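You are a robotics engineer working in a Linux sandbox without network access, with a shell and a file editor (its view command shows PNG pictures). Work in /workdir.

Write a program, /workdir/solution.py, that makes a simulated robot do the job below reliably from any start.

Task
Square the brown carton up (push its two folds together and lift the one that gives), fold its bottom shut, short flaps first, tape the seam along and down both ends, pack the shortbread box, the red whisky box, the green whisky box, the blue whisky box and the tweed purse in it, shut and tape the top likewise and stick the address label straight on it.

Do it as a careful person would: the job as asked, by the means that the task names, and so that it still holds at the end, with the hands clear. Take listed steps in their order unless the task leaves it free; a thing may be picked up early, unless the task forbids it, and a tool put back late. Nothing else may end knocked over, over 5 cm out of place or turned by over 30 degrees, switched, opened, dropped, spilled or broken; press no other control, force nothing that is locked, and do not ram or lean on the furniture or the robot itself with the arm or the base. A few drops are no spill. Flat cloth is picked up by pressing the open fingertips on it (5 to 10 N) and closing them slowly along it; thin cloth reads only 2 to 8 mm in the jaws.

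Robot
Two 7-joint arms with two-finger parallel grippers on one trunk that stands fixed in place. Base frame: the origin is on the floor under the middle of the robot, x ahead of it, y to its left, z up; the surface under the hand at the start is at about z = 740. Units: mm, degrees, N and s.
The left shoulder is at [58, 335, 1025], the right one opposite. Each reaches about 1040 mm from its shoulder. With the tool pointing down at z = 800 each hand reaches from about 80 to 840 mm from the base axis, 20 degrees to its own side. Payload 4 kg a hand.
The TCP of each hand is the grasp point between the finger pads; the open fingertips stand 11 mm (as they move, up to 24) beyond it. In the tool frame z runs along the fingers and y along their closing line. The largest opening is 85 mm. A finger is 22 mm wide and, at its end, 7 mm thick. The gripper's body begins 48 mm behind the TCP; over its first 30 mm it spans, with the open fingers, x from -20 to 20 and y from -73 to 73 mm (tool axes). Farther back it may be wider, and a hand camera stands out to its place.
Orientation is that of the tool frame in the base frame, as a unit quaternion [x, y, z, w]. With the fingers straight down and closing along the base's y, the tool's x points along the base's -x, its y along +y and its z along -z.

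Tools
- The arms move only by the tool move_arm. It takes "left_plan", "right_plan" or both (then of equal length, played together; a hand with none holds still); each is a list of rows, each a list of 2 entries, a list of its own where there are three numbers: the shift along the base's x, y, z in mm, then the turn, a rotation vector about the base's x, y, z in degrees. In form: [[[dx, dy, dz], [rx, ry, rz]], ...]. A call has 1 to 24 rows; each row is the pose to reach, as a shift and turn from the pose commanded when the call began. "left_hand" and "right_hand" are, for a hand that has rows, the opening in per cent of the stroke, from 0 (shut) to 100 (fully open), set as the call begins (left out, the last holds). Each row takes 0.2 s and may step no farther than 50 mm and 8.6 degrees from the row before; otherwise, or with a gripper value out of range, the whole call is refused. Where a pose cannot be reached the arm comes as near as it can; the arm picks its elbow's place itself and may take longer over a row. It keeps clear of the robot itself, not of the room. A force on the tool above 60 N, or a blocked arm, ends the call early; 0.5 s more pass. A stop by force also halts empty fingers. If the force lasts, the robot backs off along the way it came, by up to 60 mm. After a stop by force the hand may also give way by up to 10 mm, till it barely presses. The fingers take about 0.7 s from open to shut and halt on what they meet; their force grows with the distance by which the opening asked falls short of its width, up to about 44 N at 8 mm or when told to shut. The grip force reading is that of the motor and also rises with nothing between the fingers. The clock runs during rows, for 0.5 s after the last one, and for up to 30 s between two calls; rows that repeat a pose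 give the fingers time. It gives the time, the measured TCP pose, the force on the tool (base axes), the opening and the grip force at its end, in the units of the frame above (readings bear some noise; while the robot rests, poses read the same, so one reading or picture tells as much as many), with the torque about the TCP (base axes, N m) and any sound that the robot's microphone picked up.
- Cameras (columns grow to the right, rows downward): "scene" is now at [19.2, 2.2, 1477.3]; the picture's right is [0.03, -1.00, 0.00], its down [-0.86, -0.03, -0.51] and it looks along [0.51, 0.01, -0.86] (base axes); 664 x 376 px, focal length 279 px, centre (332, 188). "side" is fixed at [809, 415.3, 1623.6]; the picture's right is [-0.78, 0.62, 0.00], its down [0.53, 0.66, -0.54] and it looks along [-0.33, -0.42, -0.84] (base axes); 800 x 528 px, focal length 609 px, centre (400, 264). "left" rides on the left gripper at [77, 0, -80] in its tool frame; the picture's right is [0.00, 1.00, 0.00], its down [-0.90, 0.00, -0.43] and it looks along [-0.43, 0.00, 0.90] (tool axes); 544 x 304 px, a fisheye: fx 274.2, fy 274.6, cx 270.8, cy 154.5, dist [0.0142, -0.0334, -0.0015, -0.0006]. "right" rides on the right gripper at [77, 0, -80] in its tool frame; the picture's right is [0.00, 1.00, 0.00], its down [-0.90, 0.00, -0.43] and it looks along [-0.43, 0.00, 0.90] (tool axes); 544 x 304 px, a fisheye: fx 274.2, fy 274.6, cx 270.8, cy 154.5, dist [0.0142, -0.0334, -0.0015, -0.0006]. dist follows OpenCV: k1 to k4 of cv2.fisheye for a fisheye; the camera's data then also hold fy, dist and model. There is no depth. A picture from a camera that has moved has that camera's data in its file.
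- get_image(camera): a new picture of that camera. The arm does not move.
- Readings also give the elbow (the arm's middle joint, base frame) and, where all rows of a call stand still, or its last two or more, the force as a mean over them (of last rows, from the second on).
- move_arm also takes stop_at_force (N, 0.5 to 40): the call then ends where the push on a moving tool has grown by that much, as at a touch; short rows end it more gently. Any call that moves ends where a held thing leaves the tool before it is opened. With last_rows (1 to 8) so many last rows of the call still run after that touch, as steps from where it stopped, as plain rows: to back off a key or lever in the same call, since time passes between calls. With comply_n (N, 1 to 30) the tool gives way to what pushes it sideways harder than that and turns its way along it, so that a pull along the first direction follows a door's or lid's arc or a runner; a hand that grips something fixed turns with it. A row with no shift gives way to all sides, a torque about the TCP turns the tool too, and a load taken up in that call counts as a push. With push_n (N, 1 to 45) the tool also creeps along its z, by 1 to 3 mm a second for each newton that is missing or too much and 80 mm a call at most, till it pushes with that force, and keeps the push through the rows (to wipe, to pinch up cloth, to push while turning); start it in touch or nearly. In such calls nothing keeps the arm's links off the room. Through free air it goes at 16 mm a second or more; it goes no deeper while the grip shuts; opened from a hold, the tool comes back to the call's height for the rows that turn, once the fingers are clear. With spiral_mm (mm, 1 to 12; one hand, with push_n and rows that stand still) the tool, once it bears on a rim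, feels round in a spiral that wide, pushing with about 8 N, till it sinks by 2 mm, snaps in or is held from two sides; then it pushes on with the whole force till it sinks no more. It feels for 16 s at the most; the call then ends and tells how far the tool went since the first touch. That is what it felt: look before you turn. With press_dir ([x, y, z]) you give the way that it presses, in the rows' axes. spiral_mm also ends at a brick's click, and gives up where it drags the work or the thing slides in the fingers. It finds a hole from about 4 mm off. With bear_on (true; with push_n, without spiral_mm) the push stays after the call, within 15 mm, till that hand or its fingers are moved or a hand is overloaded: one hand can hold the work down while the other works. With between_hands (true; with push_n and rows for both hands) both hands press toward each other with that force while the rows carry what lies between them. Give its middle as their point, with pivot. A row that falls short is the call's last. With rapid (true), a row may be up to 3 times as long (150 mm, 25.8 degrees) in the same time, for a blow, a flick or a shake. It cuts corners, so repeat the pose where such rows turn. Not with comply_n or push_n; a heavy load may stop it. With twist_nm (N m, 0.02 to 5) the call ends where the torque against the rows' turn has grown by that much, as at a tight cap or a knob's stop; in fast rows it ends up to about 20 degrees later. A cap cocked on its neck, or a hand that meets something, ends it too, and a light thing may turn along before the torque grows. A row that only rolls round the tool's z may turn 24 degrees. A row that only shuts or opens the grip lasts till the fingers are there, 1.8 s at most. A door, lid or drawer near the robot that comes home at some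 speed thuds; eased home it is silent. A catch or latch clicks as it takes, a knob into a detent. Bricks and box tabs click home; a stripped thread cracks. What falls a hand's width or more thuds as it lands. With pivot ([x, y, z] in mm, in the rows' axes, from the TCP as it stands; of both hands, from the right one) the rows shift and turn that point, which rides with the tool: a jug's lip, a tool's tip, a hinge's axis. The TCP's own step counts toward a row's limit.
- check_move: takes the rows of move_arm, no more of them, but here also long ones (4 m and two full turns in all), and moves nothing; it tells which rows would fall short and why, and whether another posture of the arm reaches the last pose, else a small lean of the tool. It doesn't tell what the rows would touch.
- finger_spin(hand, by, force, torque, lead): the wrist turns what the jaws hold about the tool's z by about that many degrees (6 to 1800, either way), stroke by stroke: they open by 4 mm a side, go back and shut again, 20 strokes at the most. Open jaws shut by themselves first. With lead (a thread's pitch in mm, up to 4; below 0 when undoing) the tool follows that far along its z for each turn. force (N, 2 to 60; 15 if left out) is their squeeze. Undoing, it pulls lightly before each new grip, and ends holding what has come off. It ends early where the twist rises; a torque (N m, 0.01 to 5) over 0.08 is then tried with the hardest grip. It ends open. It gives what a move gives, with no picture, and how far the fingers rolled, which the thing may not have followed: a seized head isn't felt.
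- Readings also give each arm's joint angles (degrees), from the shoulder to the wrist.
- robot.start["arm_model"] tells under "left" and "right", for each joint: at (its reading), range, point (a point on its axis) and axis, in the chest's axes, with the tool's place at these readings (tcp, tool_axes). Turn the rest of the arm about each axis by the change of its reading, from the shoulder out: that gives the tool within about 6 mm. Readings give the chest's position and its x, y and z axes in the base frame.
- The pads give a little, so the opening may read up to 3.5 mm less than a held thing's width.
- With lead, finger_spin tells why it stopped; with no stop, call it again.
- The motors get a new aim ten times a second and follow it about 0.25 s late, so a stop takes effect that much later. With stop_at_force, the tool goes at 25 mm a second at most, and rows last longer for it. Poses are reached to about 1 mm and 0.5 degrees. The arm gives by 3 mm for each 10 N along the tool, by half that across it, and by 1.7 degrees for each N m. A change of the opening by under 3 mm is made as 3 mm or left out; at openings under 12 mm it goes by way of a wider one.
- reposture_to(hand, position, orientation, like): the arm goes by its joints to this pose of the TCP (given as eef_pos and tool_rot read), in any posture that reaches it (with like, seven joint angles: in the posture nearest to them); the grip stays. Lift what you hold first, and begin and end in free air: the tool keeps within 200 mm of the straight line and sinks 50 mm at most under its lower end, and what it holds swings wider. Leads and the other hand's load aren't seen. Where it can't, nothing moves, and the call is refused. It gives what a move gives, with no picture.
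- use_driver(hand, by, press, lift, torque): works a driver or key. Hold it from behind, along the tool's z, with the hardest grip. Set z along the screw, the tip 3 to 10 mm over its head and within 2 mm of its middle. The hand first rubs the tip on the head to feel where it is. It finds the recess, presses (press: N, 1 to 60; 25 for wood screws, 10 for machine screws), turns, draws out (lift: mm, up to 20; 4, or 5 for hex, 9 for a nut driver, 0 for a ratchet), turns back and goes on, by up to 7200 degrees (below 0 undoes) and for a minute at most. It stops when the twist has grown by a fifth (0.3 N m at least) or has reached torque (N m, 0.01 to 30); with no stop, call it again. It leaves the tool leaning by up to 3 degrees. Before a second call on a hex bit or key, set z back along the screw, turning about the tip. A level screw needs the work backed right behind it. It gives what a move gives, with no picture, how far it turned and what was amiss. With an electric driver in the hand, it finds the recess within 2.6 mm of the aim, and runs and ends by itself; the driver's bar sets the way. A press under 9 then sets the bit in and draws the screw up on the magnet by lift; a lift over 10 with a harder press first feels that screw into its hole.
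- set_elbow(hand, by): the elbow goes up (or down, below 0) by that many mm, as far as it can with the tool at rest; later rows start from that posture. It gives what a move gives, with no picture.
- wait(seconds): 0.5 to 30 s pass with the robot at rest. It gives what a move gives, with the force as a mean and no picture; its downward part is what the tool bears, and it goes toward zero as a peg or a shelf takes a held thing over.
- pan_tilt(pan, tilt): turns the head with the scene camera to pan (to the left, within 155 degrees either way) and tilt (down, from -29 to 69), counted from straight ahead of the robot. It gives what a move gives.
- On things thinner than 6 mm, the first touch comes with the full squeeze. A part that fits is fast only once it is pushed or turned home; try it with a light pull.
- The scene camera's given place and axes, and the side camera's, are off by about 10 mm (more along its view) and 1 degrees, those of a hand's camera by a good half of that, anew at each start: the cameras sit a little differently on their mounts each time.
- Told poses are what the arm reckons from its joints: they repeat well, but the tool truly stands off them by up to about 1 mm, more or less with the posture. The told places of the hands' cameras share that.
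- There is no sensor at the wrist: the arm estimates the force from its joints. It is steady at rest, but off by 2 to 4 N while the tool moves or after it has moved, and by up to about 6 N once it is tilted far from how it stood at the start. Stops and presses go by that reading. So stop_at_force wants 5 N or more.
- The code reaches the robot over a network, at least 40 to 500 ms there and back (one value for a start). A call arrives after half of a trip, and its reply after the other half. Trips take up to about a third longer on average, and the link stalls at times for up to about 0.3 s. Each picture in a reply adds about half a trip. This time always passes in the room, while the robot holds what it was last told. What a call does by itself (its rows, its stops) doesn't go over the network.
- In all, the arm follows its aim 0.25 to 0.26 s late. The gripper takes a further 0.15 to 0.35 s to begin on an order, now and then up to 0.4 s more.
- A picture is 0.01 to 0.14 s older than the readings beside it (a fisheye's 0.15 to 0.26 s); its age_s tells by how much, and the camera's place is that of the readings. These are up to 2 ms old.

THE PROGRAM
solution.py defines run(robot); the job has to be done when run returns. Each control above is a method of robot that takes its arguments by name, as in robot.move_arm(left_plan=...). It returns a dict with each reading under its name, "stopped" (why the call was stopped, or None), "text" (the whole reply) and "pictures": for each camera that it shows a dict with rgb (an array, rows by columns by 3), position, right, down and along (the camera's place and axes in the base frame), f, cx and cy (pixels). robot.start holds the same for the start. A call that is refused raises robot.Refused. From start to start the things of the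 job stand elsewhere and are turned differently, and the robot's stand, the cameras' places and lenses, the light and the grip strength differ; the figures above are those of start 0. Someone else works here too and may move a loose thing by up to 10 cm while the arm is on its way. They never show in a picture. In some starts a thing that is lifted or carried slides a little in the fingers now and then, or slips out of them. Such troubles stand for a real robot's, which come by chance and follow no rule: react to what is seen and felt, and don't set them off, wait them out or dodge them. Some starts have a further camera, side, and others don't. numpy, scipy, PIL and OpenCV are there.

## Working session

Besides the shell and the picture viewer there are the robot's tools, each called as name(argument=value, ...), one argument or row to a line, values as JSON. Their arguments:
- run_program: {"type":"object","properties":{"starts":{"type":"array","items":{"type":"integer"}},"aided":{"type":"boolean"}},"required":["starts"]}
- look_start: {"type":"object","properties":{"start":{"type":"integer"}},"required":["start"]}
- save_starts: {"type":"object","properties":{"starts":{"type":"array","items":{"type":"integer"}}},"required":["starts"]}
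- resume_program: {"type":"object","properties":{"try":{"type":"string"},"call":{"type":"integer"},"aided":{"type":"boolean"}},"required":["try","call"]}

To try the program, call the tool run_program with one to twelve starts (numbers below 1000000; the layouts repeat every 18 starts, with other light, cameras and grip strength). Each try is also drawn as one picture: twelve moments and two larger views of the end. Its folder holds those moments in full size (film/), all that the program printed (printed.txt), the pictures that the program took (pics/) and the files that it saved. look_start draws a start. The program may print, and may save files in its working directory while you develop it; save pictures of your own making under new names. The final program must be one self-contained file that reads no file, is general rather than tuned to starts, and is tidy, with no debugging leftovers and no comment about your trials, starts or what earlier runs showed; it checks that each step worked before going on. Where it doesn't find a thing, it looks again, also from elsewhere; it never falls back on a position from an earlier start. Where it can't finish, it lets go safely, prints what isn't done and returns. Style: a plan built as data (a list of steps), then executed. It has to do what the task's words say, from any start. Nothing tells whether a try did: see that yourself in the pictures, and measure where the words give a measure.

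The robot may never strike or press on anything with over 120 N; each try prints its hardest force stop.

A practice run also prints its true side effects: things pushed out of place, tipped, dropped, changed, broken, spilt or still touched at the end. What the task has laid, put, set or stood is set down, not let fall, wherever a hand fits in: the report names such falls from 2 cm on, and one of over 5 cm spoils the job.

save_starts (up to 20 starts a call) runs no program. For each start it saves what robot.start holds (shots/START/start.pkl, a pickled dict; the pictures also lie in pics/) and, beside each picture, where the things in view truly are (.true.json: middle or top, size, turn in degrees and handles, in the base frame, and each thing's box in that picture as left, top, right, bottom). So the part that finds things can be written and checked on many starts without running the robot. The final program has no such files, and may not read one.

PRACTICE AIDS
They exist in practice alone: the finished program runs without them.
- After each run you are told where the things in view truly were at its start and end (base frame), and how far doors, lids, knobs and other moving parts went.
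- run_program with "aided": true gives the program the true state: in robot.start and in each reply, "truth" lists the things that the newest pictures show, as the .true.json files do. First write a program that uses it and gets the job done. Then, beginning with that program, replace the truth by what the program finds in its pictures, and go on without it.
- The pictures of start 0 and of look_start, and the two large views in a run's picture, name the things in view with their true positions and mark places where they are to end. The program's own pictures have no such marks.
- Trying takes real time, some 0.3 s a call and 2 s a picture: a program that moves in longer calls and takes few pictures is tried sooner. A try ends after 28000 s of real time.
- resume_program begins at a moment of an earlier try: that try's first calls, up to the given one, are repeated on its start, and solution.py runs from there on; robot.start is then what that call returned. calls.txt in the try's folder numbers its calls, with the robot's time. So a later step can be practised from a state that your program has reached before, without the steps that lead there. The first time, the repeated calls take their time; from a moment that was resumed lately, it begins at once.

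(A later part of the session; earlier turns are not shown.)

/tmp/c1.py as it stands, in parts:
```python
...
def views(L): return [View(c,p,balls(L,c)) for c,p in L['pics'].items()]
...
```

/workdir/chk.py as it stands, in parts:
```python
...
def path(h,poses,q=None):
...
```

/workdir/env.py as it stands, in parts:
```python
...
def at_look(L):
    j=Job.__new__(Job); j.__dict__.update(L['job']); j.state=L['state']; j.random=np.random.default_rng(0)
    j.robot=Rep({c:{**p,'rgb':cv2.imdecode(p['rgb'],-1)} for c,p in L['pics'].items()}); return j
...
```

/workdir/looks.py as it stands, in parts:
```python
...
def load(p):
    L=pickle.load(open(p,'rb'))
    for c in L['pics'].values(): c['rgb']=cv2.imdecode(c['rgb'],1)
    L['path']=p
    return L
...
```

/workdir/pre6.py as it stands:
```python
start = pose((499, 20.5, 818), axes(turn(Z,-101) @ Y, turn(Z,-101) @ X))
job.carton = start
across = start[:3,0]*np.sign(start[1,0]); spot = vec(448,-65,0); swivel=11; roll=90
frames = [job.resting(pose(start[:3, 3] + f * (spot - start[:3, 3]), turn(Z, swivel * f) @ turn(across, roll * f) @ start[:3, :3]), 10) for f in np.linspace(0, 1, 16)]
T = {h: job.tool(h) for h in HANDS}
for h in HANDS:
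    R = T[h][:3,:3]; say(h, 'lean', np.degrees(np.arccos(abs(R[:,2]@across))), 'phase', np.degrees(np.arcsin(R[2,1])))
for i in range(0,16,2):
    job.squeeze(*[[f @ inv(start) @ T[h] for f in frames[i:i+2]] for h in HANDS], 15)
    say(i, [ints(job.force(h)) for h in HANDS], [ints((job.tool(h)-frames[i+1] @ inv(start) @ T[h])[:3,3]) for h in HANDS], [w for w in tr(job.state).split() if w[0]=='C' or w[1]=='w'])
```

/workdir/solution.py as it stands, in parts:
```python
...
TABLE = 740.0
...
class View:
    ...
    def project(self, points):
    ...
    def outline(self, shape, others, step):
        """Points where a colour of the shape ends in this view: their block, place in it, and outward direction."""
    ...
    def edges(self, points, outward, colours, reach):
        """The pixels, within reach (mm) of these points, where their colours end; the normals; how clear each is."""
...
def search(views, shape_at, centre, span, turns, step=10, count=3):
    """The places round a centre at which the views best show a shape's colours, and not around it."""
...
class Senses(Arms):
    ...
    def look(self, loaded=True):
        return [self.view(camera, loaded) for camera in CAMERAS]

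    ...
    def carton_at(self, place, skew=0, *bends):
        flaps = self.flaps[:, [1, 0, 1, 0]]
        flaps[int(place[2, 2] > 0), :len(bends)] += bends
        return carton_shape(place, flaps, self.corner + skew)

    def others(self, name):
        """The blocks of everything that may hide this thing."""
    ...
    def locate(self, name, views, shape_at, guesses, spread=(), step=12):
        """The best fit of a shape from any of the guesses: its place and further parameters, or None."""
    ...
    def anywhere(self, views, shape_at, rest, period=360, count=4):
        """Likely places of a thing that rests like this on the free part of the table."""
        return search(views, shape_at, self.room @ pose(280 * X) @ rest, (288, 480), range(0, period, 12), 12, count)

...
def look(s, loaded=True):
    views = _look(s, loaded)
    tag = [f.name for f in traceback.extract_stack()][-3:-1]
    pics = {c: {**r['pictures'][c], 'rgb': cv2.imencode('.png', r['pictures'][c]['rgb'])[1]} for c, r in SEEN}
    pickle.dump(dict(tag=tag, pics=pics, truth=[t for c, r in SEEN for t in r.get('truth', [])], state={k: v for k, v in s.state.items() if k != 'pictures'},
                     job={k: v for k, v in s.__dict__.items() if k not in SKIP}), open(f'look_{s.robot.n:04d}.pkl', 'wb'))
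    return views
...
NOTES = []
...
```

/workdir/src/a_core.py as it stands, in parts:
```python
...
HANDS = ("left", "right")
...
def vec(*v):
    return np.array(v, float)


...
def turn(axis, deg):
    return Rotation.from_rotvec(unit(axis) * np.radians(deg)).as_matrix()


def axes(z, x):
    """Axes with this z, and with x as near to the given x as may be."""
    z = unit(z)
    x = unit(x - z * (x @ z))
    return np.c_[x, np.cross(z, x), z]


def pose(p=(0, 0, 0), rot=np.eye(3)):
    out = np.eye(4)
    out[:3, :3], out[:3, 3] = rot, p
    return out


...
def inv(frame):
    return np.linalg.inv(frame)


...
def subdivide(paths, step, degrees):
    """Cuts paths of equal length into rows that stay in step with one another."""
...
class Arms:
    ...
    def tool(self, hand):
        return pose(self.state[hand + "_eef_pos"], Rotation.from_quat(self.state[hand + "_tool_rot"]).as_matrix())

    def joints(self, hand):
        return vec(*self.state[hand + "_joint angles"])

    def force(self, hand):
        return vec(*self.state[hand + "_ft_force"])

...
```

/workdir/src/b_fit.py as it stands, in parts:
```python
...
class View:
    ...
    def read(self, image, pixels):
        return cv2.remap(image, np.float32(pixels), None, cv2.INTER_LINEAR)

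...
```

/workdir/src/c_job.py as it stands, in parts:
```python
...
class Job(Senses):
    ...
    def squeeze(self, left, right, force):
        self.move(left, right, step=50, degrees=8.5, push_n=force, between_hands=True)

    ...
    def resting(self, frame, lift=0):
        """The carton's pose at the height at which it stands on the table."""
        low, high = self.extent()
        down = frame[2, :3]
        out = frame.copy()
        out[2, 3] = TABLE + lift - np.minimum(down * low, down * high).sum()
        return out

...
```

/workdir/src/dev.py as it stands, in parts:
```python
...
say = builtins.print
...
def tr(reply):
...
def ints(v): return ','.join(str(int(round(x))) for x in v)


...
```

resume_program(
  try="079_start96",
  call=104,
  aided=true,
)

```text
start 96: the program ran to its end; ended at 252 s after 8 calls; force stops 0; side effects: parcel right is still touched; parcel left is still touched; picture: runs/082_start96/film.png
truly, at the start (base frame, mm): brown carton middle [448.0, 8.0, 742.0], turned -90.0 degrees; shortbread box middle [636.0, 251.0, 758.0], turned 98.0 degrees; brown carton inside top [404.0, 8.0, 818.0], turned -90.0 degrees; whisky box middle [360.0, 249.0, 758.0], turned 66.0 degrees; whisky box middle [452.0, 199.0, 758.0], turned -78.0 degrees; whisky box middle [534.0, 253.0, 758.0], turned -87.0 degrees; tweed purse middle [789.0, 277.0, 752.0], turned 38.0 degrees; address label middle [749.0, -342.0, 815.0], turned -99.0 degrees; brown carton back top flap middle [536.0, -143.0, 751.0], turned to 0.0 degrees (shut 90.0, open 0.0); brown carton back wall middle [447.0, -142.0, 751.0], turned to 178.0 degrees (shut 90.0, open 0.0); brown carton right wall middle [447.0, -177.0, 744.0], turned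 to 2.0 degrees (shut 90.0, open 0.0); red tape gun middle [514.0, -325.0, 769.0], turned 17.0 degrees; brown carton back bottom flap middle [359.0, -142.0, 751.0], turned to 0.0 degrees (shut 90.0, open 0.0); brown carton right bottom flap middle [362.0, -177.0, 744.0], turned to -0.0 degrees (shut 90.0, open 0.0); brown carton front top flap middle [537.0, 7.0, 742.0], turned to 0.0 degrees (shut 90.0, open 0.0); brown carton left top flap middle [533.0, 42.0, 748.0], turned to 0.0 degrees (shut 90.0, open 0.0)
truly, at the end (base frame, mm): brown carton middle [366.0, -63.0, 875.0], turned -88.0 degrees; shortbread box middle [636.0, 251.0, 758.0], turned 98.0 degrees; brown carton inside top [443.0, -60.0, 921.0], turned -88.0 degrees; whisky box middle [360.0, 249.0, 758.0], turned 66.0 degrees; whisky box middle [459.0, 235.0, 758.0], turned -68.0 degrees; whisky box middle [534.0, 253.0, 758.0], turned -87.0 degrees; tweed purse middle [789.0, 277.0, 752.0], turned 38.0 degrees; address label middle [749.0, -342.0, 815.0], turned -99.0 degrees; brown carton left wall middle [439.0, 48.0, 877.0], turned to 86.6 degrees (shut 90.0, open 0.0); brown carton right wall middle [447.0, -176.0, 876.0], turned to 86.6 degrees (shut 90.0, open 0.0); brown carton left top flap middle [440.0, 48.0, 792.0], turned to 0.0 degrees (shut 90.0, open 0.0); brown carton right top flap middle [448.0, -175.0, 791.0], turned to 0.0 degrees (shut 90.0, open 0.0); brown carton right bottom flap middle [446.0, -177.0, 960.0], turned to -0.0 degrees (shut 90.0, open 0.0); brown carton left bottom flap middle [438.0, 46.0, 962.0], turned to 1.0 degrees (shut 90.0, open 0.0); brown carton back wall middle [520.0, -66.0, 877.0], turned to 93.4 degrees (shut 90.0, open 0.0); brown carton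 back top flap middle [521.0, -65.0, 788.0], turned to -0.0 degrees (shut 90.0, open 0.0)
truly, parts that move: brown carton back top flap turns from 90 (shut) to 0 (open) degrees: 0 at the start, 0 to 0 on the way, -0 at the end; brown carton back wall turns from 90 (shut) to 0 (open) degrees: 178 at the start, 89.5 to 178 on the way, 93.4 at the end; brown carton right wall turns from 90 (shut) to 0 (open) degrees: 2 at the start, 2 to 90.5 on the way, 86.6 at the end; brown carton back bottom flap turns from 90 (shut) to 0 (open) degrees: 0 at the start, 0 to 0 on the way, 0 at the end; brown carton right bottom flap turns from 90 (shut) to 0 (open) degrees: -0 at the start, -0 to -0 on the way, -0 at the end; brown carton front top flap turns from 90 (shut) to 0 (open) degrees: 0 at the start, 0 to 0.1 on the way, 0.1 at the end; brown carton left top flap turns from 90 (shut) to 0 (open) degrees: 0 at the start, 0 to 0 on the way, 0 at the end; brown carton left wall turns from 90 (shut) to 0 (open) degrees: 89.9 at the start, 84.4 to 90.5 on the way, 86.6 at the end
left lean 35.361885831572906 phase -14.560609993573525
right lean 44.86315237104088 phase 30.15159994319779
0 ['3,13,-4', '-2,-13,0'] ['1,0,-1', '0,0,-2'] ['Bw90', 'C[488,15,763]y-101t6', 'Lw90', 'Rw90']
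2 ['2,15,-4', '1,-15,1'] ['-1,-1,0', '3,-1,1'] ['Bw96', 'C[467,11,788]y-97t17', 'Lw84', 'Rw84']
4 ['2,14,-4', '2,-15,0'] ['0,0,0', '-1,1,0'] ['Bw93', 'C[442,-1,811]y-96t29', 'Lw87', 'Rw87']
6 ['3,15,-3', '2,-15,0'] ['0,-1,0', '1,0,0'] ['Bw94', 'C[423,-11,832]y-94t42', 'Lw86', 'Rw86']
8 ['2,15,-3', '1,-15,0'] ['1,0,0', '-1,1,0'] ['Bw92', 'C[404,-25,850]y-93t54', 'Lw88', 'Rw88']
10 ['1,15,-1', '2,-15,1'] ['0,-1,0', '0,1,0'] ['Bw93', 'C[388,-37,863]y-91t65', 'Lw87', 'Rw87']
12 ['1,14,-1', '2,-15,0'] ['0,-1,0', '1,0,0'] ['Bw93', 'C[376,-50,872]y-89t78', 'Lw87', 'Rw87']
14 ['2,14,-1', '3,-15,0'] ['-1,0,0', '-1,1,0'] ['Bw93', 'C[366,-63,875]y-88t89', 'Lw87', 'Rw87']
```

```bash
cd /workdir; python - <<'E'
s=open('pre6.py').read()
s=s.replace("for i in range(0,16,2):","for i,j in ((0,5),(5,10),(10,16)):").replace("frames[i:i+2]","frames[i:j]").replace("frames[i+1]","frames[j-1]")
open('pre6.py','w').write(s)
E
```

```text
(no output)
```

resume_program(
  try="079_start96",
  call=104,
  aided=true,
)

```text
start 96: the program ran to its end; ended at 249 s after 3 calls; force stops 0; side effects: parcel right is still touched; parcel left is still touched; parcel left top is still touched; picture: runs/083_start96/film.png
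truly, at the start (base frame, mm): brown carton middle [448.0, 8.0, 742.0], turned -90.0 degrees; shortbread box middle [636.0, 251.0, 758.0], turned 98.0 degrees; brown carton inside top [404.0, 8.0, 818.0], turned -90.0 degrees; whisky box middle [360.0, 249.0, 758.0], turned 66.0 degrees; whisky box middle [452.0, 199.0, 758.0], turned -78.0 degrees; whisky box middle [534.0, 253.0, 758.0], turned -87.0 degrees; tweed purse middle [789.0, 277.0, 752.0], turned 38.0 degrees; address label middle [749.0, -342.0, 815.0], turned -99.0 degrees; brown carton back top flap middle [536.0, -143.0, 751.0], turned to 0.0 degrees (shut 90.0, open 0.0); brown carton back wall middle [447.0, -142.0, 751.0], turned to 178.0 degrees (shut 90.0, open 0.0); brown carton right wall middle [447.0, -177.0, 744.0], turned to 2.0 degrees (shut 90.0, open 0.0); red tape gun middle [514.0, -325.0, 769.0], turned 17.0 degrees; brown carton back bottom flap middle [359.0, -142.0, 751.0], turned to 0.0 degrees (shut 90.0, open 0.0); brown carton right bottom flap middle [362.0, -177.0, 744.0], turned to -0.0 degrees (shut 90.0, open 0.0); brown carton front top flap middle [537.0, 7.0, 742.0], turned to 0.0 degrees (shut 90.0, open 0.0); brown carton left top flap middle [533.0, 42.0, 748.0], turned to 0.0 degrees (shut 90.0, open 0.0)
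truly, at the end (base frame, mm): brown carton middle [365.0, -57.0, 878.0], turned -87.0 degrees; shortbread box middle [636.0, 251.0, 758.0], turned 98.0 degrees; brown carton inside top [440.0, -55.0, 924.0], turned -87.0 degrees; whisky box middle [360.0, 249.0, 758.0], turned 66.0 degrees; whisky box middle [459.0, 235.0, 758.0], turned -68.0 degrees; whisky box middle [534.0, 253.0, 758.0], turned -87.0 degrees; tweed purse middle [789.0, 277.0, 752.0], turned 38.0 degrees; address label middle [749.0, -342.0, 815.0], turned -99.0 degrees; brown carton right wall middle [447.0, -176.0, 874.0], turned to 81.0 degrees (shut 90.0, open 0.0); brown carton left wall middle [435.0, 47.0, 885.0], turned to 81.0 degrees (shut 90.0, open 0.0); brown carton left top flap middle [437.0, 51.0, 800.0], turned to 0.0 degrees (shut 90.0, open 0.0); brown carton right top flap middle [449.0, -172.0, 789.0], turned to 0.0 degrees (shut 90.0, open 0.0); brown carton right bottom flap middle [445.0, -180.0, 959.0], turned to -0.0 degrees (shut 90.0, open 0.0); brown carton left bottom flap middle [434.0, 43.0, 969.0], turned to 1.0 degrees (shut 90.0, open 0.0); brown carton back wall middle [518.0, -72.0, 881.0], turned to 99.0 degrees (shut 90.0, open 0.0); brown carton front top flap middle [367.0, -52.0, 789.0], turned to 0.1 degrees (shut 90.0, open 0.0)
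truly, parts that move: brown carton back top flap turns from 90 (shut) to 0 (open) degrees: 0 at the start, 0 to 0 on the way, 0 at the end; brown carton back wall turns from 90 (shut) to 0 (open) degrees: 178 at the start, 90.1 to 178 on the way, 99 at the end; brown carton right wall turns from 90 (shut) to 0 (open) degrees: 2 at the start, 2 to 89.9 on the way, 81 at the end; brown carton back bottom flap turns from 90 (shut) to 0 (open) degrees: 0 at the start, 0 to 0 on the way, 0 at the end; brown carton right bottom flap turns from 90 (shut) to 0 (open) degrees: -0 at the start, -0 to -0 on the way, -0 at the end; brown carton front top flap turns from 90 (shut) to 0 (open) degrees: 0 at the start, 0 to 0.1 on the way, 0.1 at the end; brown carton left top flap turns from 90 (shut) to 0 (open) degrees: 0 at the start, 0 to 0 on the way, 0 at the end; brown carton left wall turns from 90 (shut) to 0 (open) degrees: 89.9 at the start, 78.9 to 89.9 on the way, 81 at the end
left lean 35.361885831572906 phase -14.560609993573525
right lean 44.86315237104088 phase 30.15159994319779
0 ['1,13,-3', '1,-14,0'] ['-1,-3,0', '3,0,-1'] ['Bw101', 'C[452,12,798]y-94t23', 'Lw79', 'Rw79']
5 ['0,16,-2', '3,-15,-1'] ['0,-1,-1', '0,2,0'] ['Bw98', 'C[401,-18,851]y-91t53', 'Lw82', 'Rw82']
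10 ['1,14,-1', '2,-14,0'] ['-1,-2,1', '-1,1,-1'] ['Bw99', 'C[365,-57,878]y-87t89', 'Lw81', 'Rw81']
```

```bash
cd /workdir; cat > pre6.py <<'E'
start = pose((499, 20.5, 818), axes(turn(Z,-101) @ Y, turn(Z,-101) @ X))
job.carton = start
across = start[:3,0]*np.sign(start[1,0]); spot = vec(448,-65,0); swivel=11; roll=90
frames = [job.resting(pose(start[:3, 3] + f * (spot - start[:3, 3]), turn(Z, swivel * f) @ turn(across, roll * f) @ start[:3, :3]), 10) for f in np.linspace(0, 1, 16)]
T = {h: job.tool(h) for h in HANDS}
rows = subdivide([[T[h]] + [f @ inv(start) @ T[h] for f in frames] for h in HANDS], 6, 2.1)
say(len(rows[0]))
for i in range(0,len(rows[0]),12):
    job.squeeze(*[r[i:i+12] for r in rows], 15)
    say(i, [ints(job.force(h)) for h in HANDS], ints(job.joints('right')), [w for w in tr(job.state).split() if w[0]=='C' or w[:2]=='Bw'])
E
```

```text
(no output)
```

resume_program(
  try="079_start96",
  call=104,
  aided=true,
)

```text
start 96: the program ran to its end; ended at 255 s after 4 calls; force stops 0; side effects: parcel right is still touched; parcel left is still touched; picture: runs/084_start96/film.png
truly, at the start (base frame, mm): brown carton middle [448.0, 8.0, 742.0], turned -90.0 degrees; shortbread box middle [636.0, 251.0, 758.0], turned 98.0 degrees; brown carton inside top [404.0, 8.0, 818.0], turned -90.0 degrees; whisky box middle [360.0, 249.0, 758.0], turned 66.0 degrees; whisky box middle [452.0, 199.0, 758.0], turned -78.0 degrees; whisky box middle [534.0, 253.0, 758.0], turned -87.0 degrees; tweed purse middle [789.0, 277.0, 752.0], turned 38.0 degrees; address label middle [749.0, -342.0, 815.0], turned -99.0 degrees; brown carton back top flap middle [536.0, -143.0, 751.0], turned to 0.0 degrees (shut 90.0, open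 0.0); brown carton back wall middle [447.0, -142.0, 751.0], turned to 178.0 degrees (shut 90.0, open 0.0); brown carton right wall middle [447.0, -177.0, 744.0], turned to 2.0 degrees (shut 90.0, open 0.0); red tape gun middle [514.0, -325.0, 769.0], turned 17.0 degrees; brown carton back bottom flap middle [359.0, -142.0, 751.0], turned to 0.0 degrees (shut 90.0, open 0.0); brown carton right bottom flap middle [362.0, -177.0, 744.0], turned to -0.0 degrees (shut 90.0, open 0.0); brown carton front top flap middle [537.0, 7.0, 742.0], turned to 0.0 degrees (shut 90.0, open 0.0); brown carton left top flap middle [533.0, 42.0, 748.0], turned to 0.0 degrees (shut 90.0, open 0.0)
truly, at the end (base frame, mm): brown carton middle [371.0, -67.0, 875.0], turned -90.0 degrees; shortbread box middle [636.0, 251.0, 758.0], turned 98.0 degrees; brown carton inside top [448.0, -66.0, 920.0], turned -90.0 degrees; whisky box middle [360.0, 249.0, 758.0], turned 66.0 degrees; whisky box middle [459.0, 235.0, 758.0], turned -68.0 degrees; whisky box middle [534.0, 253.0, 758.0], turned -87.0 degrees; tweed purse middle [789.0, 277.0, 752.0], turned 38.0 degrees; address label middle [749.0, -342.0, 815.0], turned -99.0 degrees; brown carton left wall middle [448.0, 46.0, 874.0], turned to 90.6 degrees (shut 90.0, open 0.0); brown carton right wall middle [449.0, -177.0, 876.0], turned to 90.6 degrees (shut 90.0, open 0.0); brown carton right top flap middle [448.0, -178.0, 791.0], turned to 0.0 degrees (shut 90.0, open 0.0); brown carton left top flap middle [447.0, 46.0, 789.0], turned to 0.0 degrees (shut 90.0, open 0.0); brown carton left bottom flap middle [448.0, 47.0, 959.0], turned to 1.0 degrees (shut 90.0, open 0.0); brown carton right bottom flap middle [449.0, -176.0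, 961.0], turned to -0.0 degrees (shut 90.0, open 0.0); brown carton back wall middle [525.0, -64.0, 875.0], turned to 89.4 degrees (shut 90.0, open 0.0); brown carton front top flap middle [371.0, -68.0, 787.0], turned to 0.1 degrees (shut 90.0, open 0.0)
truly, parts that move: brown carton back top flap turns from 90 (shut) to 0 (open) degrees: 0 at the start, 0 to 0 on the way, 0 at the end; brown carton back wall turns from 90 (shut) to 0 (open) degrees: 178 at the start, 89.4 to 178 on the way, 89.4 at the end; brown carton right wall turns from 90 (shut) to 0 (open) degrees: 2 at the start, 2 to 90.6 on the way, 90.6 at the end; brown carton back bottom flap turns from 90 (shut) to 0 (open) degrees: 0 at the start, 0 to 0 on the way, 0 at the end; brown carton right bottom flap turns from 90 (shut) to 0 (open) degrees: -0 at the start, -0 to -0 on the way, -0 at the end; brown carton front top flap turns from 90 (shut) to 0 (open) degrees: 0 at the start, 0 to 0.1 on the way, 0.1 at the end; brown carton left top flap turns from 90 (shut) to 0 (open) degrees: 0 at the start, 0 to 0 on the way, 0 at the end; brown carton left wall turns from 90 (shut) to 0 (open) degrees: 89.9 at the start, 89.2 to 90.6 on the way, 90.6 at the end
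47
0 ['2,16,-3', '0,-16,0'] -23,38,-31,126,98,-25,-16 ['Bw91', 'C[464,5,793]y-99t20']
12 ['3,16,-3', '0,-16,0'] -16,38,-14,107,133,-57,-64 ['Bw91', 'C[421,-16,839]y-95t44']
24 ['2,15,-2', '2,-16,1'] -12,49,-8,90,142,-81,-84 ['Bw91', 'C[389,-40,867]y-93t68']
36 ['2,15,-1', '2,-15,1'] -11,63,-5,76,144,-100,-97 ['Bw89', 'C[371,-67,875]y-90t90']
```

```bash
cd /workdir; cp final_079.py solution.py; for d in runs/06[89]_start* runs/07[2]_start*; do [ -f $d/log.txt ] && echo -n "${d#runs/} " && awk '/^== onside/{f=1} /^== spread/{f=0} f&&/easiest/{printf "%s ", $2} f&&/rate/{printf "%s ", $3}' $d/log.txt && echo; done | cut -c1-130; awk '/^== upright/{f=1} /^== spread/{f=0} f' runs/069_start37/log.txt | grep -v fit | sed 's/ B[bt].* q / q /' | cut -c1-200
```

```text
068_start11 11:[27,-75] 80:[27,-45] 11 11 80 13:[42,-85] 154:[42,-60] 13 13 152 
068_start12 51:[35,-75] 20:[20,-60] 51 51 20 15:[42,-85] 134:[42,-60] 15 15 134 
068_start13 6:[27,-75] 41:[27,-45] 6 6 41 7:[35,-75] 103:[42,-60] 7 7 103 
068_start14 4:[20,-75] 9:[35,-75] 4 4 9 9:[27,-60] 96:[42,-60] 9 9 94 
068_start15 4:[27,-75] 19:[27,-60] 4 4 19 16:[42,-75] 14:[42,-75] 16 16 14 
068_start16 4:[27,-75] 48:[35,-60] 4 4 48 9:[35,-75] 116:[42,-60] 9 9 115 
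068_start17 15:[27,-75] 83:[35,-60] 15 15 83 16:[42,-85] 161:[42,-60] 16 16 161 
068_start2 5:[20,-75] 12:[35,-75] 5 5 12 9:[27,-60] 99:[42,-60] 9 9 97 
068_start3 2:[27,-75] 6:[27,-60] 2 2 6 4:[35,-60] 39:[42,-60] 4 4 39 
068_start4 9:[20,-60] 23:[35,-75] 9 9 23 15:[27,-60] 116:[42,-60] 13 13 116 
068_start9 3:[27,-75] 7:[27,-45] 3 3 7 6:[35,-60] 35:[42,-60] 6 6 35 
069_start11 11:[27,-75] 75:[27,-45] 11 11 75 12:[42,-85] 154:[42,-60] 12 12 152 
069_start12 24:[35,-75] 22:[20,-60] 24 24 22 8:[42,-85] 140:[42,-60] 8 8 140 
069_start13 11:[35,-75] 49:[27,-45] 11 11 49 17:[42,-75] 107:[42,-60] 17 17 107 
069_start2 
069_start36 7:[27,-75] 46:[27,-45] 7 7 46 12:[42,-75] 35:[42,-75] 12 12 35 
069_start37 36:[20,-75] 57:[27,-75] 36 36 57 82:[42,-75] 162:[42,-75] 82 82 152 
069_start4 9:[20,-60] 22:[35,-75] 9 9 22 15:[27,-60] 117:[42,-60] 13 13 117 
069_start41 31:[20,-75] 63:[27,-75] 31 31 63 43:[42,-85] 207:[42,-60] 43 43 207 33:[42,-85] 214:[42,-60] 33 33 213 
069_start42 10:[20,-75] 9:[20,-60] 10 10 9 13:[42,-75] 82:[42,-60] 13 13 82 
069_start43 8:[27,-75] 14:[27,-60] 8 8 14 13:[42,-75] 55:[42,-60] 13 13 55 
069_start44 4:[27,-75] 32:[27,-45] 4 4 32 6:[35,-75] 99:[42,-60] 6 6 99 
069_start46 7:[20,-75] 34:[35,-75] 7 7 34 30:[27,-60] 49:[42,-75] 29 29 40 
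072_start55 35:[20,-75] 56:[27,-75] 35 35 56 82:[27,-60] 158:[42,-75] 82 82 149 
072_start57 2:[27,-75] 6:[27,-60] 2 2 6 4:[35,-60] 52:[42,-60] 4 4 52 
072_start62 4:[27,-75] 31:[27,-45] 4 4 31 6:[35,-75] 100:[42,-60] 6 6 100 
072_start63 7:[27,-60] 5:[27,-45] 7 7 5 6:[35,-60] 60:[42,-60] 6 6 60 
072_start66 24:[35,-75] 16:[20,-60] 24 24 16 8:[42,-85] 147:[42,-60] 8 8 145 
072_start67 11:[35,-75] 49:[27,-45] 11 11 49 14:[42,-85] 104:[42,-60] 14 14 104 
072_start68 4:[20,-75] 8:[35,-75] 4 4 8 7:[35,-75] 95:[42,-60] 7 7 93 
072_start69 4:[27,-75] 16:[27,-60] 4 4 16 15:[42,-75] 21:[42,-75] 15 15 21 
072_start70 4:[27,-75] 48:[35,-60] 4 4 48 11:[35,-75] 116:[42,-60] 11 11 115 
072_start71 16:[27,-75] 72:[27,-60] 16 16 72 16:[42,-85] 161:[42,-60] 16 16 161 
== upright 395
-- roll_over 395
  easiest 82:[42,-75] 84:[27,-60] 87:[35,-75] 102:[27,-75] 133:[35,-60] 154:[20,-60] 179:[20,-75] 179:[42,-60] 205:[42,-85]
  easiest 162:[42,-75] 183:[42,-60] 254:[42,-85] 294:[35,-60] 1065:[27,-60] 1162:[35,-85] 1188:[35,-75] 2083:[20,-60] 2854:[27,-85]
399 l391,123,887 F0,-1,2 w85 r391,-137,888 F-1,1,2 w85 q -57,76,-64,130,-28,16,145 -22,42,-9,133,101,-59,11
  rate left 82
  rate left 82
400 l446,199,880 F-2,-2,1 w85 r391,-137,888 F0,0,2 w85 q -30,60,-31,88,-25,78,74 -22,42,-9,133,101,-59,11
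401 l401,132,893 F-1,0,0 w85 r391,-137,888 F0,0,1 w85 q -18,68,-27,83,-31,91,64 -22,42,-9,133,101,-59,11
  rate right 152
402 l401,133,893 F-1,0,0 w85 r508,-173,919 F-1,-1,3 w85 q -18,67,-27,83,-31,91,64 -18,51,-2,100,116,-81,-67
403 l401,133,893 F-1,0,0 w85 r395,-134,893 F0,-4,4 w85 q -18,67,-27,83,-31,91,64 -5,62,-1,87,134,-101,-101
407 l401,132,852 F-2,0,1 w85 r396,-135,852 F3,-2,4 w85 q -17,73,-26,81,-29,90,66 -5,68,-1,85,134,-99,-98
408 l400,94,853 F-3,5,1 w85 r396,-96,852 F0,-6,5 w86 q -14,73,-27,81,-32,88,64 -1,68,-2,85,131,-97,-100
409 l400,92,854 F-3,15,4 w86 r398,-95,851 F-1,-16,3 w86 q -14,73,-28,81,-32,88,65 -1,68,-2,85,131,-96,-101
410 l392,88,808 F-1,12,4 w86 r392,-98,811 F0,-13,5 w87 q -39,70,-63,138,-24,-19,128 -8,45,-12,138,72,-42,26
411 l391,86,800 F-2,10,9 w86 r392,-100,801 F-2,-16,7 w87 q -39,72,-62,138,-23,-19,129 -8,47,-11,138,70,-42,29
412 l390,100,798 F0,-2,4 w85 r389,-106,802 F0,0,3 w85 q -41,72,-61,138,-21,-16,130 -10,47,-11,138,74,-43,29
413 l391,115,801 F1,-1,2 w85 r391,-123,801 F0,0,3 w85 q -43,70,-60,137,-21,-12,130 -12,47,-10,138,76,-43,29
414 l391,130,841 F-1,-2,2 w85 r391,-137,841 F-1,-2,4 w85 q -47,61,-62,137,-23,-4,127 -16,39,-12,138,87,-42,16
```

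```bash
cd /workdir; sed -n 125,224p src/a_core.py; sed -n 790,822p src/c_job.py
```

```text
    """How far the fingertips stand beyond the TCP at this opening."""
    return 23.5 - 0.92 * (56.9 - np.sqrt(57.15 ** 2 - (width / 2 - 5) ** 2))


def tip_pose(point, rot, width=0):
    """The tool's pose with the middle between its fingertips at this point."""
    return pose(point - rot[:, 2] * tip_reach(width), rot)


def viewpoint(eye, target, up):
    """The tool's pose in which its camera looks from eye at target."""
    along = unit(target - eye)
    return pose(eye, axes(along, np.cross(along, up))) @ inv(pose((77, 0, -80), axes(vec(-0.43, 0, 0.9), Y)))


# ---------------------------------------------------------------- arm model

LOW = vec(-175, -126, -175, 12, -175, -117, -175)
HIGH = vec(175, 126, 175, 145, 175, 117, 175)
SENSE = {"left": vec(-1, 1, 1, 1, 1, 1, 1), "right": vec(1, 1, -1, 1, -1, 1, -1)}
SHOULDER = {"left": vec(60, 330, 1025), "right": vec(60, -330, 1025)}
UPPER_ARM, FOREARM, HAND = 420.8, 314.4, 309.5
FLANGE = np.diag([-1.0, -1.0, 1.0])
HAND_BALLS = np.array([  # x, y, z and radius in the tool frame
    (0, 30, 0, 22), (0, -30, 0, 22), (0, 48, -55, 26), (0, -48, -55, 26), (0, 0, -85, 42),
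    (78, 0, -97, 26), (-36, 0, -103, 26), (55, 22, -155, 34), (55, -22, -155, 34),
    (0, 0, -135, 42), (0, 0, -190, 46), (0, 0, -250, 48)], float)


def joint_turn(angle, about_y):
    c, s, o, i = np.cos(angle), np.sin(angle), 0 * angle, 0 * angle + 1
    terms = [c, o, s, o, i, o, -s, o, c] if about_y else [c, -s, o, s, c, o, o, o, i]
    return np.stack(terms, -1).reshape(np.shape(angle) + (3, 3))


def forward(hand, q):
    """TCP, tool axes, elbow, wrist and joint axes for any array of postures."""
    angle = np.radians(q) * SENSE[hand]
    rot, links, joint_axes = np.eye(3), [], []
    for j in range(7):
        rot = rot @ joint_turn(angle[..., j], j % 2)
        links.append(rot[..., 2])
        joint_axes.append(rot[..., 1 if j % 2 else 2] * SENSE[hand][j])
    elbow = SHOULDER[hand] + UPPER_ARM * links[1]
    wrist = elbow + FOREARM * links[3]
    return wrist + HAND * links[6], rot @ FLANGE, elbow, wrist, np.stack(joint_axes, -2)


def tool_at(hand, q):
    return pose(*forward(hand, q)[:2])


def postures(hand, goal, step=6):
    """All postures within the joint ranges that give this pose, one per step of the elbow."""
    span = goal[:3, 3] - HAND * goal[:3, 2] - SHOULDER[hand]
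    d = norm(span)
    bend = (d * d - UPPER_ARM ** 2 - FOREARM ** 2) / (2 * UPPER_ARM * FOREARM)
    if abs(bend) > 1:
        return np.zeros((0, 7))
    swing = np.radians(np.arange(-180, 180, step))[:, None]
    ring = axes(span, Z + 1e-6 * X)
    along = (UPPER_ARM ** 2 + d * d - FOREARM ** 2) / (2 * d)
    out = np.sqrt(UPPER_ARM ** 2 - along ** 2) * (np.cos(swing) * ring[:, 0] + np.sin(swing) * ring[:, 1])
    upper = (along * ring[:, 2] + out) / UPPER_ARM
    fore = (span - upper * UPPER_ARM) / FOREARM
    q4 = np.full(len(upper), np.arccos(bend))
    q2, q1 = np.arccos(np.clip(upper[:, 2], -1, 1)), np.arctan2(upper[:, 1], upper[:, 0])
    rot = joint_turn(q1, 0) @ joint_turn(q2, 1)
    local = np.einsum("nji,nj->ni", rot, fore)
    q3 = np.arctan2(local[:, 1], local[:, 0])
    rest = (rot @ joint_turn(q3, 0) @ joint_turn(q4, 1)).transpose(0, 2, 1) @ goal[:3, :3] @ FLANGE
    found = []
    for s in (1, -1):
        q5 = np.arctan2(s * rest[:, 1, 2], s * rest[:, 0, 2])
        q6 = s * np.arccos(np.clip(rest[:, 2, 2], -1, 1))
        q7 = np.arctan2(s * rest[:, 2, 1], -s * rest[:, 2, 0])
        found.append(np.degrees(np.stack([q1, q2, q3, q4, q5, q6, q7], -1)) * SENSE[hand])
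    q = np.concatenate(found)
    return q[joint_margin(q) >= 0]


def follow(hand, q, rows):
    """The postures through which rows take the arm, and by how much it misses them."""
    track, miss = [q], np.zeros(q.shape[:-1])
    for row in rows:
        for _ in range(3):
            tcp, rot, elbow, wrist, joint_axes = forward(hand, q)
            pivots = np.stack([SHOULDER[hand] + 0 * elbow] * 3 + [elbow] * 2 + [wrist] * 2, -2)
            jac = np.concatenate([np.cross(joint_axes, tcp[..., None, :] - pivots) / 300, joint_axes], -1)
            spin = np.cross(np.swapaxes(rot, -1, -2), row[:3, :3].T).sum(-2) / 2
            error = np.concatenate([(row[:3, 3] - tcp) / 300, spin], -1)
            gram = np.swapaxes(jac, -1, -2) @ jac + 1e-3 * np.eye(6)
            q = q + np.degrees(jac @ np.linalg.solve(gram, error[..., None]))[..., 0]
        track.append(q)
        miss = np.maximum(miss, 300 * norm(error))
    return np.array(track), miss


def joint_margin(q):
    return np.minimum(q - LOW, HIGH - q).min(-1)
        self.label_spot = target(yaw)

    # ------------------------------------------------------------ mishaps

    def back_off(self):
        """Lifts the hands clear after a mishap, with what they still hold."""
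        for h in HANDS:
            empty = self.state[h + "_gripper_force"] < 4 or self.in_hand is not None and self.width(h) < 10
            if self.load[h] and empty:
                self.load[h], self.in_hand, self.gun_fell = [], None, self.in_hand is not None
            self.aim[h] = self.tool(h)
            if not self.load[h] and 1.5 < self.width(h) < 12:
                self.move(**{h: self.aim[h], h + "_width": 24}, hold=3, may_stop=True)
            clear = TABLE + (370 if self.load[h] and self.in_hand is not None else 260)
            rise = np.clip(clear - self.aim[h][2, 3], 0, 200)
            self.move(**{h: raised(self.aim[h], rise)}, step=15, may_stop=True)

    def let_go(self):
        """Puts down what is held and takes the hands away."""
        if self.in_hand is not None:
            self.return_gun()
        for h in HANDS:
            if self.load[h]:
                down = TABLE + 25 - self.aim[h][2, 3]
                self.move(**{h: raised(self.aim[h], down)}, stop_at_force=8, may_stop=True)
                self.load[h] = []
                self.grip(**{h: self.width(h) + 12})
        self.back_off()
        self.park(*HANDS)


def label_grip(side, yaw, margin=7):
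    """The hand's pose on the label's near left corner, with this margin to the plate that it lies on."""
```

```bash
cd /workdir; cat env.py; python mk.py; cat > t11.py <<'E'
exec(open('env.py').read())
import re,sys,time
for d in sorted(glob.glob('runs/06[89]_start*')+glob.glob('runs/072_start*'))[int(sys.argv[1])::2]:
    txt=open(d+'/log.txt').read(); out=[]
    for step,prev in (('short1','bottomup'),('upright','onside'),('spread','upright')):
        m=re.search(rf'== {step} (\d+)',txt)
        if not m: continue
        f=f'{d}/look_{int(m.group(1))+3:04d}.pkl'
        if not os.path.exists(f): continue
        L=pickle.load(open(f,'rb')); j,views=at_look(L)
        before=pickle.load(open(f'{d}/st_{prev}.pkl','rb'))['carton']
        res=[]; t=time.time()
        for c,own in ((j.carton,1),(before,0)):
            NOTES.clear()
            g=([c]+search(views,j.carton_at,c,(120,120),range(-48,49,12),count=4))*own+j.anywhere([views[0],views[-1]],j.carton_at,pose(Z*(c[2,3]-TABLE),c[:3,:3]))
            j.locate('carton',views,j.carton_at,g,(2,10,10,10,10)); res.append(round(100*max(n[0] for n in NOTES)))
        out.append(f'{res[0]}/{res[1]}')
    say(d[5:],*out,round(time.time()-t))
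E
(python t11.py 0 > /tmp/t11a 2>&1 &  python t11.py 1 > /tmp/t11b 2>&1; wait); cat /tmp/t11a /tmp/t11b | tail -40; cp final_079.py solution.py
```

```text
# exec this: the dev build's names, and jb(run,start,step) = a Job from a saved state
import os,pickle,glob,json
_d=os.getcwd(); os.chdir('/tmp'); exec(open('/workdir/solution.py').read()); os.chdir(_d); print=say; LOG=open('/dev/null','w')
def jb(run,start,step):
    j=Job.__new__(Job); j.__dict__.update(pickle.load(open(f'/workdir/runs/{run:03d}_start{start}/st_{step}.pkl','rb'))); j.random=np.random.default_rng(0); return j
LAY=json.load(open('/workdir/layouts.json'))
def lj(k,packed=False):
    s=Job.__new__(Job); lay=LAY[str(k)]; s.room=np.array(lay['room']); get=lambda n:[t for t in lay['truth'] if t['name']==n]
    s.state=pickle.load(open(f'/workdir/shots/{k}/start.pkl','rb')); s.load={h:[] for h in HANDS}; s.in_hand=s.carton=None; s.flaps=np.zeros((2,2)); s.corner=90; s.random=np.random.default_rng(0)
    g=get("red tape gun"); g=flat_pose(*g[0]["centre"][:2],g[0]["yaw"]) if g else s.room@pose((225,-290,0)); s.gun=np.array(lay['gun']) if 'gun' in lay else g@pose((142,-51,29))
    l=get("address label")[0]; s.label=flat_pose(*l["centre"][:2],l["yaw"]+90,815); w=sorted(get("whisky box"),key=lambda t:t.get("colour",0))
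    s.things={} if packed else {n:flat_pose(*t["centre"][:2],t["yaw"],t["centre"][2]) for n,t in zip(GOODS,get("shortbread box")+w+get("tweed purse"))}
    return s
MOCK=True
class Rep:
    def __init__(s,pics): s.pics=pics; s.n=0
    def get_image(s,camera): return {'pictures':s.pics}
def looks(run,start,tag=None):
    for p in sorted(glob.glob(f'/workdir/runs/{run:03d}_start{start}/look_*.pkl')):
        L=pickle.load(open(p,'rb')); L['n']=int(p[-8:-4]); L['dir']=os.path.dirname(p)
        if tag is None or L['tag'][-1]==tag or L['n']==tag: yield L
def at_look(L):
    j=Job.__new__(Job); j.__dict__.update(L['job']); j.state=L['state']; j.random=np.random.default_rng(0)
    j.robot=Rep({c:{**p,'rgb':cv2.imdecode(p['rgb'],-1)} for c,p in L['pics'].items()}); return j
Senses.look=_look
def pic(f): return {**json.load(open(f[:-4]+'.json')),'rgb':cv2.imread(f)[...,::-1]}
Traceback (most recent call last):
  File "/workdir/t11.py", line 10, in <module>
    L=pickle.load(open(f,'rb')); j,views=at_look(L)
                                 ^^^^^^^
TypeError: cannot unpack non-iterable Job object
Traceback (most recent call last):
  File "/workdir/t11.py", line 10, in <module>
    L=pickle.load(open(f,'rb')); j,views=at_look(L)
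                                 ^^^^^^^
TypeError: cannot unpack non-iterable Job object
```

```bash
cd /workdir; python mk.py; sed -i 's/j,views=at_look(L)/j=at_look(L); views=j.look()/' t11.py; (timeout 550 python t11.py 0 > /tmp/t11a 2>&1 &  timeout 550 python t11.py 1 > /tmp/t11b 2>&1; wait); cat /tmp/t11a /tmp/t11b | tail -40; cp final_079.py solution.py
```

```text
068_start11 97/39 81/57 97/47 7
068_start13 93/50 76/58 94/59 9
068_start15 96/55 78/59 95/62 8
068_start17 93/40 66/56 94/52 9
068_start3 94/46 76/52 96/45 6
068_start9 96/44 82/47 96/65 8
069_start12 96/54 75/48 97/69 7
069_start2 96/59 9
069_start37 96/47 72/54 93/64 8
069_start41 92/46 76/56 95/53 8
069_start43 94/23 86/56 97/51 8
069_start46 94/59 79/53 93/60 9
072_start57 93/34 71/52 93/61 7
072_start63 96/45 71/49 96/56 9
072_start67 94/50 73/52 96/66 9
072_start69 96/55 64/58 94/57 8
072_start71 92/47 72/53 96/70 7
068_start12 97/52 71/50 95/74 9
068_start14 91/31 65/44 96/62 9
068_start16 94/57 78/51 95/37 10
068_start2 96/51 72/51 94/61 5
068_start4 94/57 77/45 97/64 6
069_start11 94/52 80/59 97/66 8
069_start13 92/48 77/56 95/68 4
069_start36 94/58 76/49 96/64 8
069_start4 94/33 78/47 97/68 8
069_start42 97/50 78/57 96/63 9
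069_start44 90/52 72/55 96/32 10
072_start55 92/48 74/54 97/59 7
072_start62 97/49 75/52 97/33 9
072_start66 97/61 77/52 94/67 7
072_start68 94/57 64/42 97/54 6
072_start70 93/59 70/48 96/70 5
```

```bash
cd /workdir; cat show.py | head -30; python mk.py; cat > t12.py <<'E'
exec(open('env.py').read())
import re
ims=[]
for d in ('runs/072_start69','runs/068_start14','runs/068_start17'):
    m=re.search(r'== upright (\d+)',open(d+'/log.txt').read())
    L=pickle.load(open(f'{d}/look_{int(m.group(1))+3:04d}.pkl','rb')); j=at_look(L); views=j.look()
    place,v=j.locate('carton',views,j.carton_at,[j.carton],(2,10,10,10,10)); say(v, place[2,2], j.flaps, tr(L))
    row=[]
    for view in views:
        im=np.uint8(np.clip(view.rgb,0,255))[...,::-1].copy()
        index,local,points,outward,colours=view.outline(j.carton_at(place,*v),j.others('carton'),12)
        px,n,clear=view.edges(points,outward,colours,3)
        for p,c in zip(view.project(points),clear): cv2.circle(im,tuple(np.int32(p)),2,(0,255,0) if c>.08 else (0,0,255),-1)
        row.append(cv2.resize(im,(544,304)))
    ims.append(np.hstack(row))
cv2.imwrite('v/a.png',np.vstack(ims))
E
python t12.py; cp final_079.py solution.py
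```

```text
# show.py start:index[:cams] ... : true outline on recorded looks
__name__='x'; exec(open('/workdir/replay.py').read())
ims=[]
for a in sys.argv[1:]:
    s,k,*c=a.split(':'); run=[r for r in RUNS if r[9:]==s][0]; L=load(paths(run)[int(k)]); j=at_look(run,L); T=true_pose(L,j); tag=L['tag']; T=getattr(j,tag) if T is None else T
    sh={'flat':flat_shape,'gun':gun_shape,'label':label_shape,'carton':j.carton_at}.get(tag,lambda p:box_shape(tag,p))(T)
    for v in j.look():
        if not c or v.name[0] in c[0]: ims.append(draw(v,[sh],j.others({'gun':'tape gun'}.get(tag,tag)),600/v.rgb.shape[1],8)*(0.6+0.4*cv2.resize(v.free,None,fx=600/v.rgb.shape[1],fy=600/v.rgb.shape[1])[...,None]))
sheet([np.uint8(i) for i in ims],'a.png',3)
[ 2.4 -0.2  0.  -1.   0. ] -1.1117719290604626e-16 [[90. 90.]
 [ 0.  0.]] Bb90 Bb90 Bb90 Bt1 Bt1 Bt1 Bw93 Bw93 Bw93 C[456,46,853]y-91t87 C[456,46,853]y-91t87 C[456,46,853]y-91t87 Fb90 Fb90 Fb90 Ft1 Ft1 Ft1 Lb90 Lb90 Lb90 Lt0 Lt0 Lt0 Lw87 Lw87 Lw87 s[775,290,758]y-63t0 s[775,290,758]y-63t0 s[775,290,758]y-63t0 t[711,54,752]y100t0 t[711,54,752]y100t0 t[711,54,752]y100t0 w[402,238,758]y-102t0 w[402,238,758]y-102t0 w[402,238,758]y-102t0 w[466,235,758]y-93t0 w[466,235,758]y-93t0 w[466,235,758]y-93t0 w[562,213,758]y-93t0 w[562,213,758]y-93t0 w[562,213,758]y-93t0
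[-2.7 -4.2 -0.8  1.8 -0.3] -1.0998536906593923e-16 [[90. 90.]
 [ 0.  0.]] Bb90 Bb90 Bb90 Bt1 Bt1 Bt1 Bw93 Bw93 Bw93 C[472,144,853]y-91t87 C[472,144,853]y-91t87 C[472,144,853]y-91t87 Fb90 Fb90 Fb90 Ft1 Ft1 Ft1 Lb90 Lb90 Lb90 Lt0 Lt0 Lt0 Lw87 Lw87 Lw87 s[742,459,758]y-78t0 s[742,459,758]y-78t0 s[742,459,758]y-78t0 t[750,201,752]y32t0 t[750,201,752]y32t0 t[750,201,752]y32t0 w[373,352,758]y95t0 w[373,352,758]y95t0 w[373,352,758]y95t0 w[511,377,758]y-44t0 w[511,377,758]y-44t0 w[511,377,758]y-44t0 w[647,376,758]y-37t0 w[647,376,758]y-37t0 w[647,376,758]y-37t0
[-3.2 -1.4 -0.1  1.4  0.4] -1.522207699411994e-16 [[90. 90.]
 [ 0.  0.]] Bb90 Bb90 Bb90 Bt1 Bt1 Bt1 Bw93 Bw93 Bw93 C[427,125,853]y-91t87 C[427,125,853]y-91t87 C[427,125,853]y-91t87 Fb90 Fb90 Fb90 Ft0 Ft0 Ft0 Lb90 Lb90 Lb90 Lt0 Lt0 Lt0 Lw87 Lw87 Lw87 s[523,366,758]y89t0 s[523,366,758]y89t0 s[523,366,758]y89t0 t[680,380,752]y-28t0 t[680,380,752]y-28t0 t[680,380,752]y-28t0 w[368,340,758]y-87t0 w[368,340,758]y-87t0 w[368,340,758]y-87t0 w[446,350,758]y-87t0 w[446,350,758]y-87t0 w[446,350,758]y-87t0 w[630,197,758]y173t0 w[630,197,758]y173t0 w[630,197,758]y173t0
```

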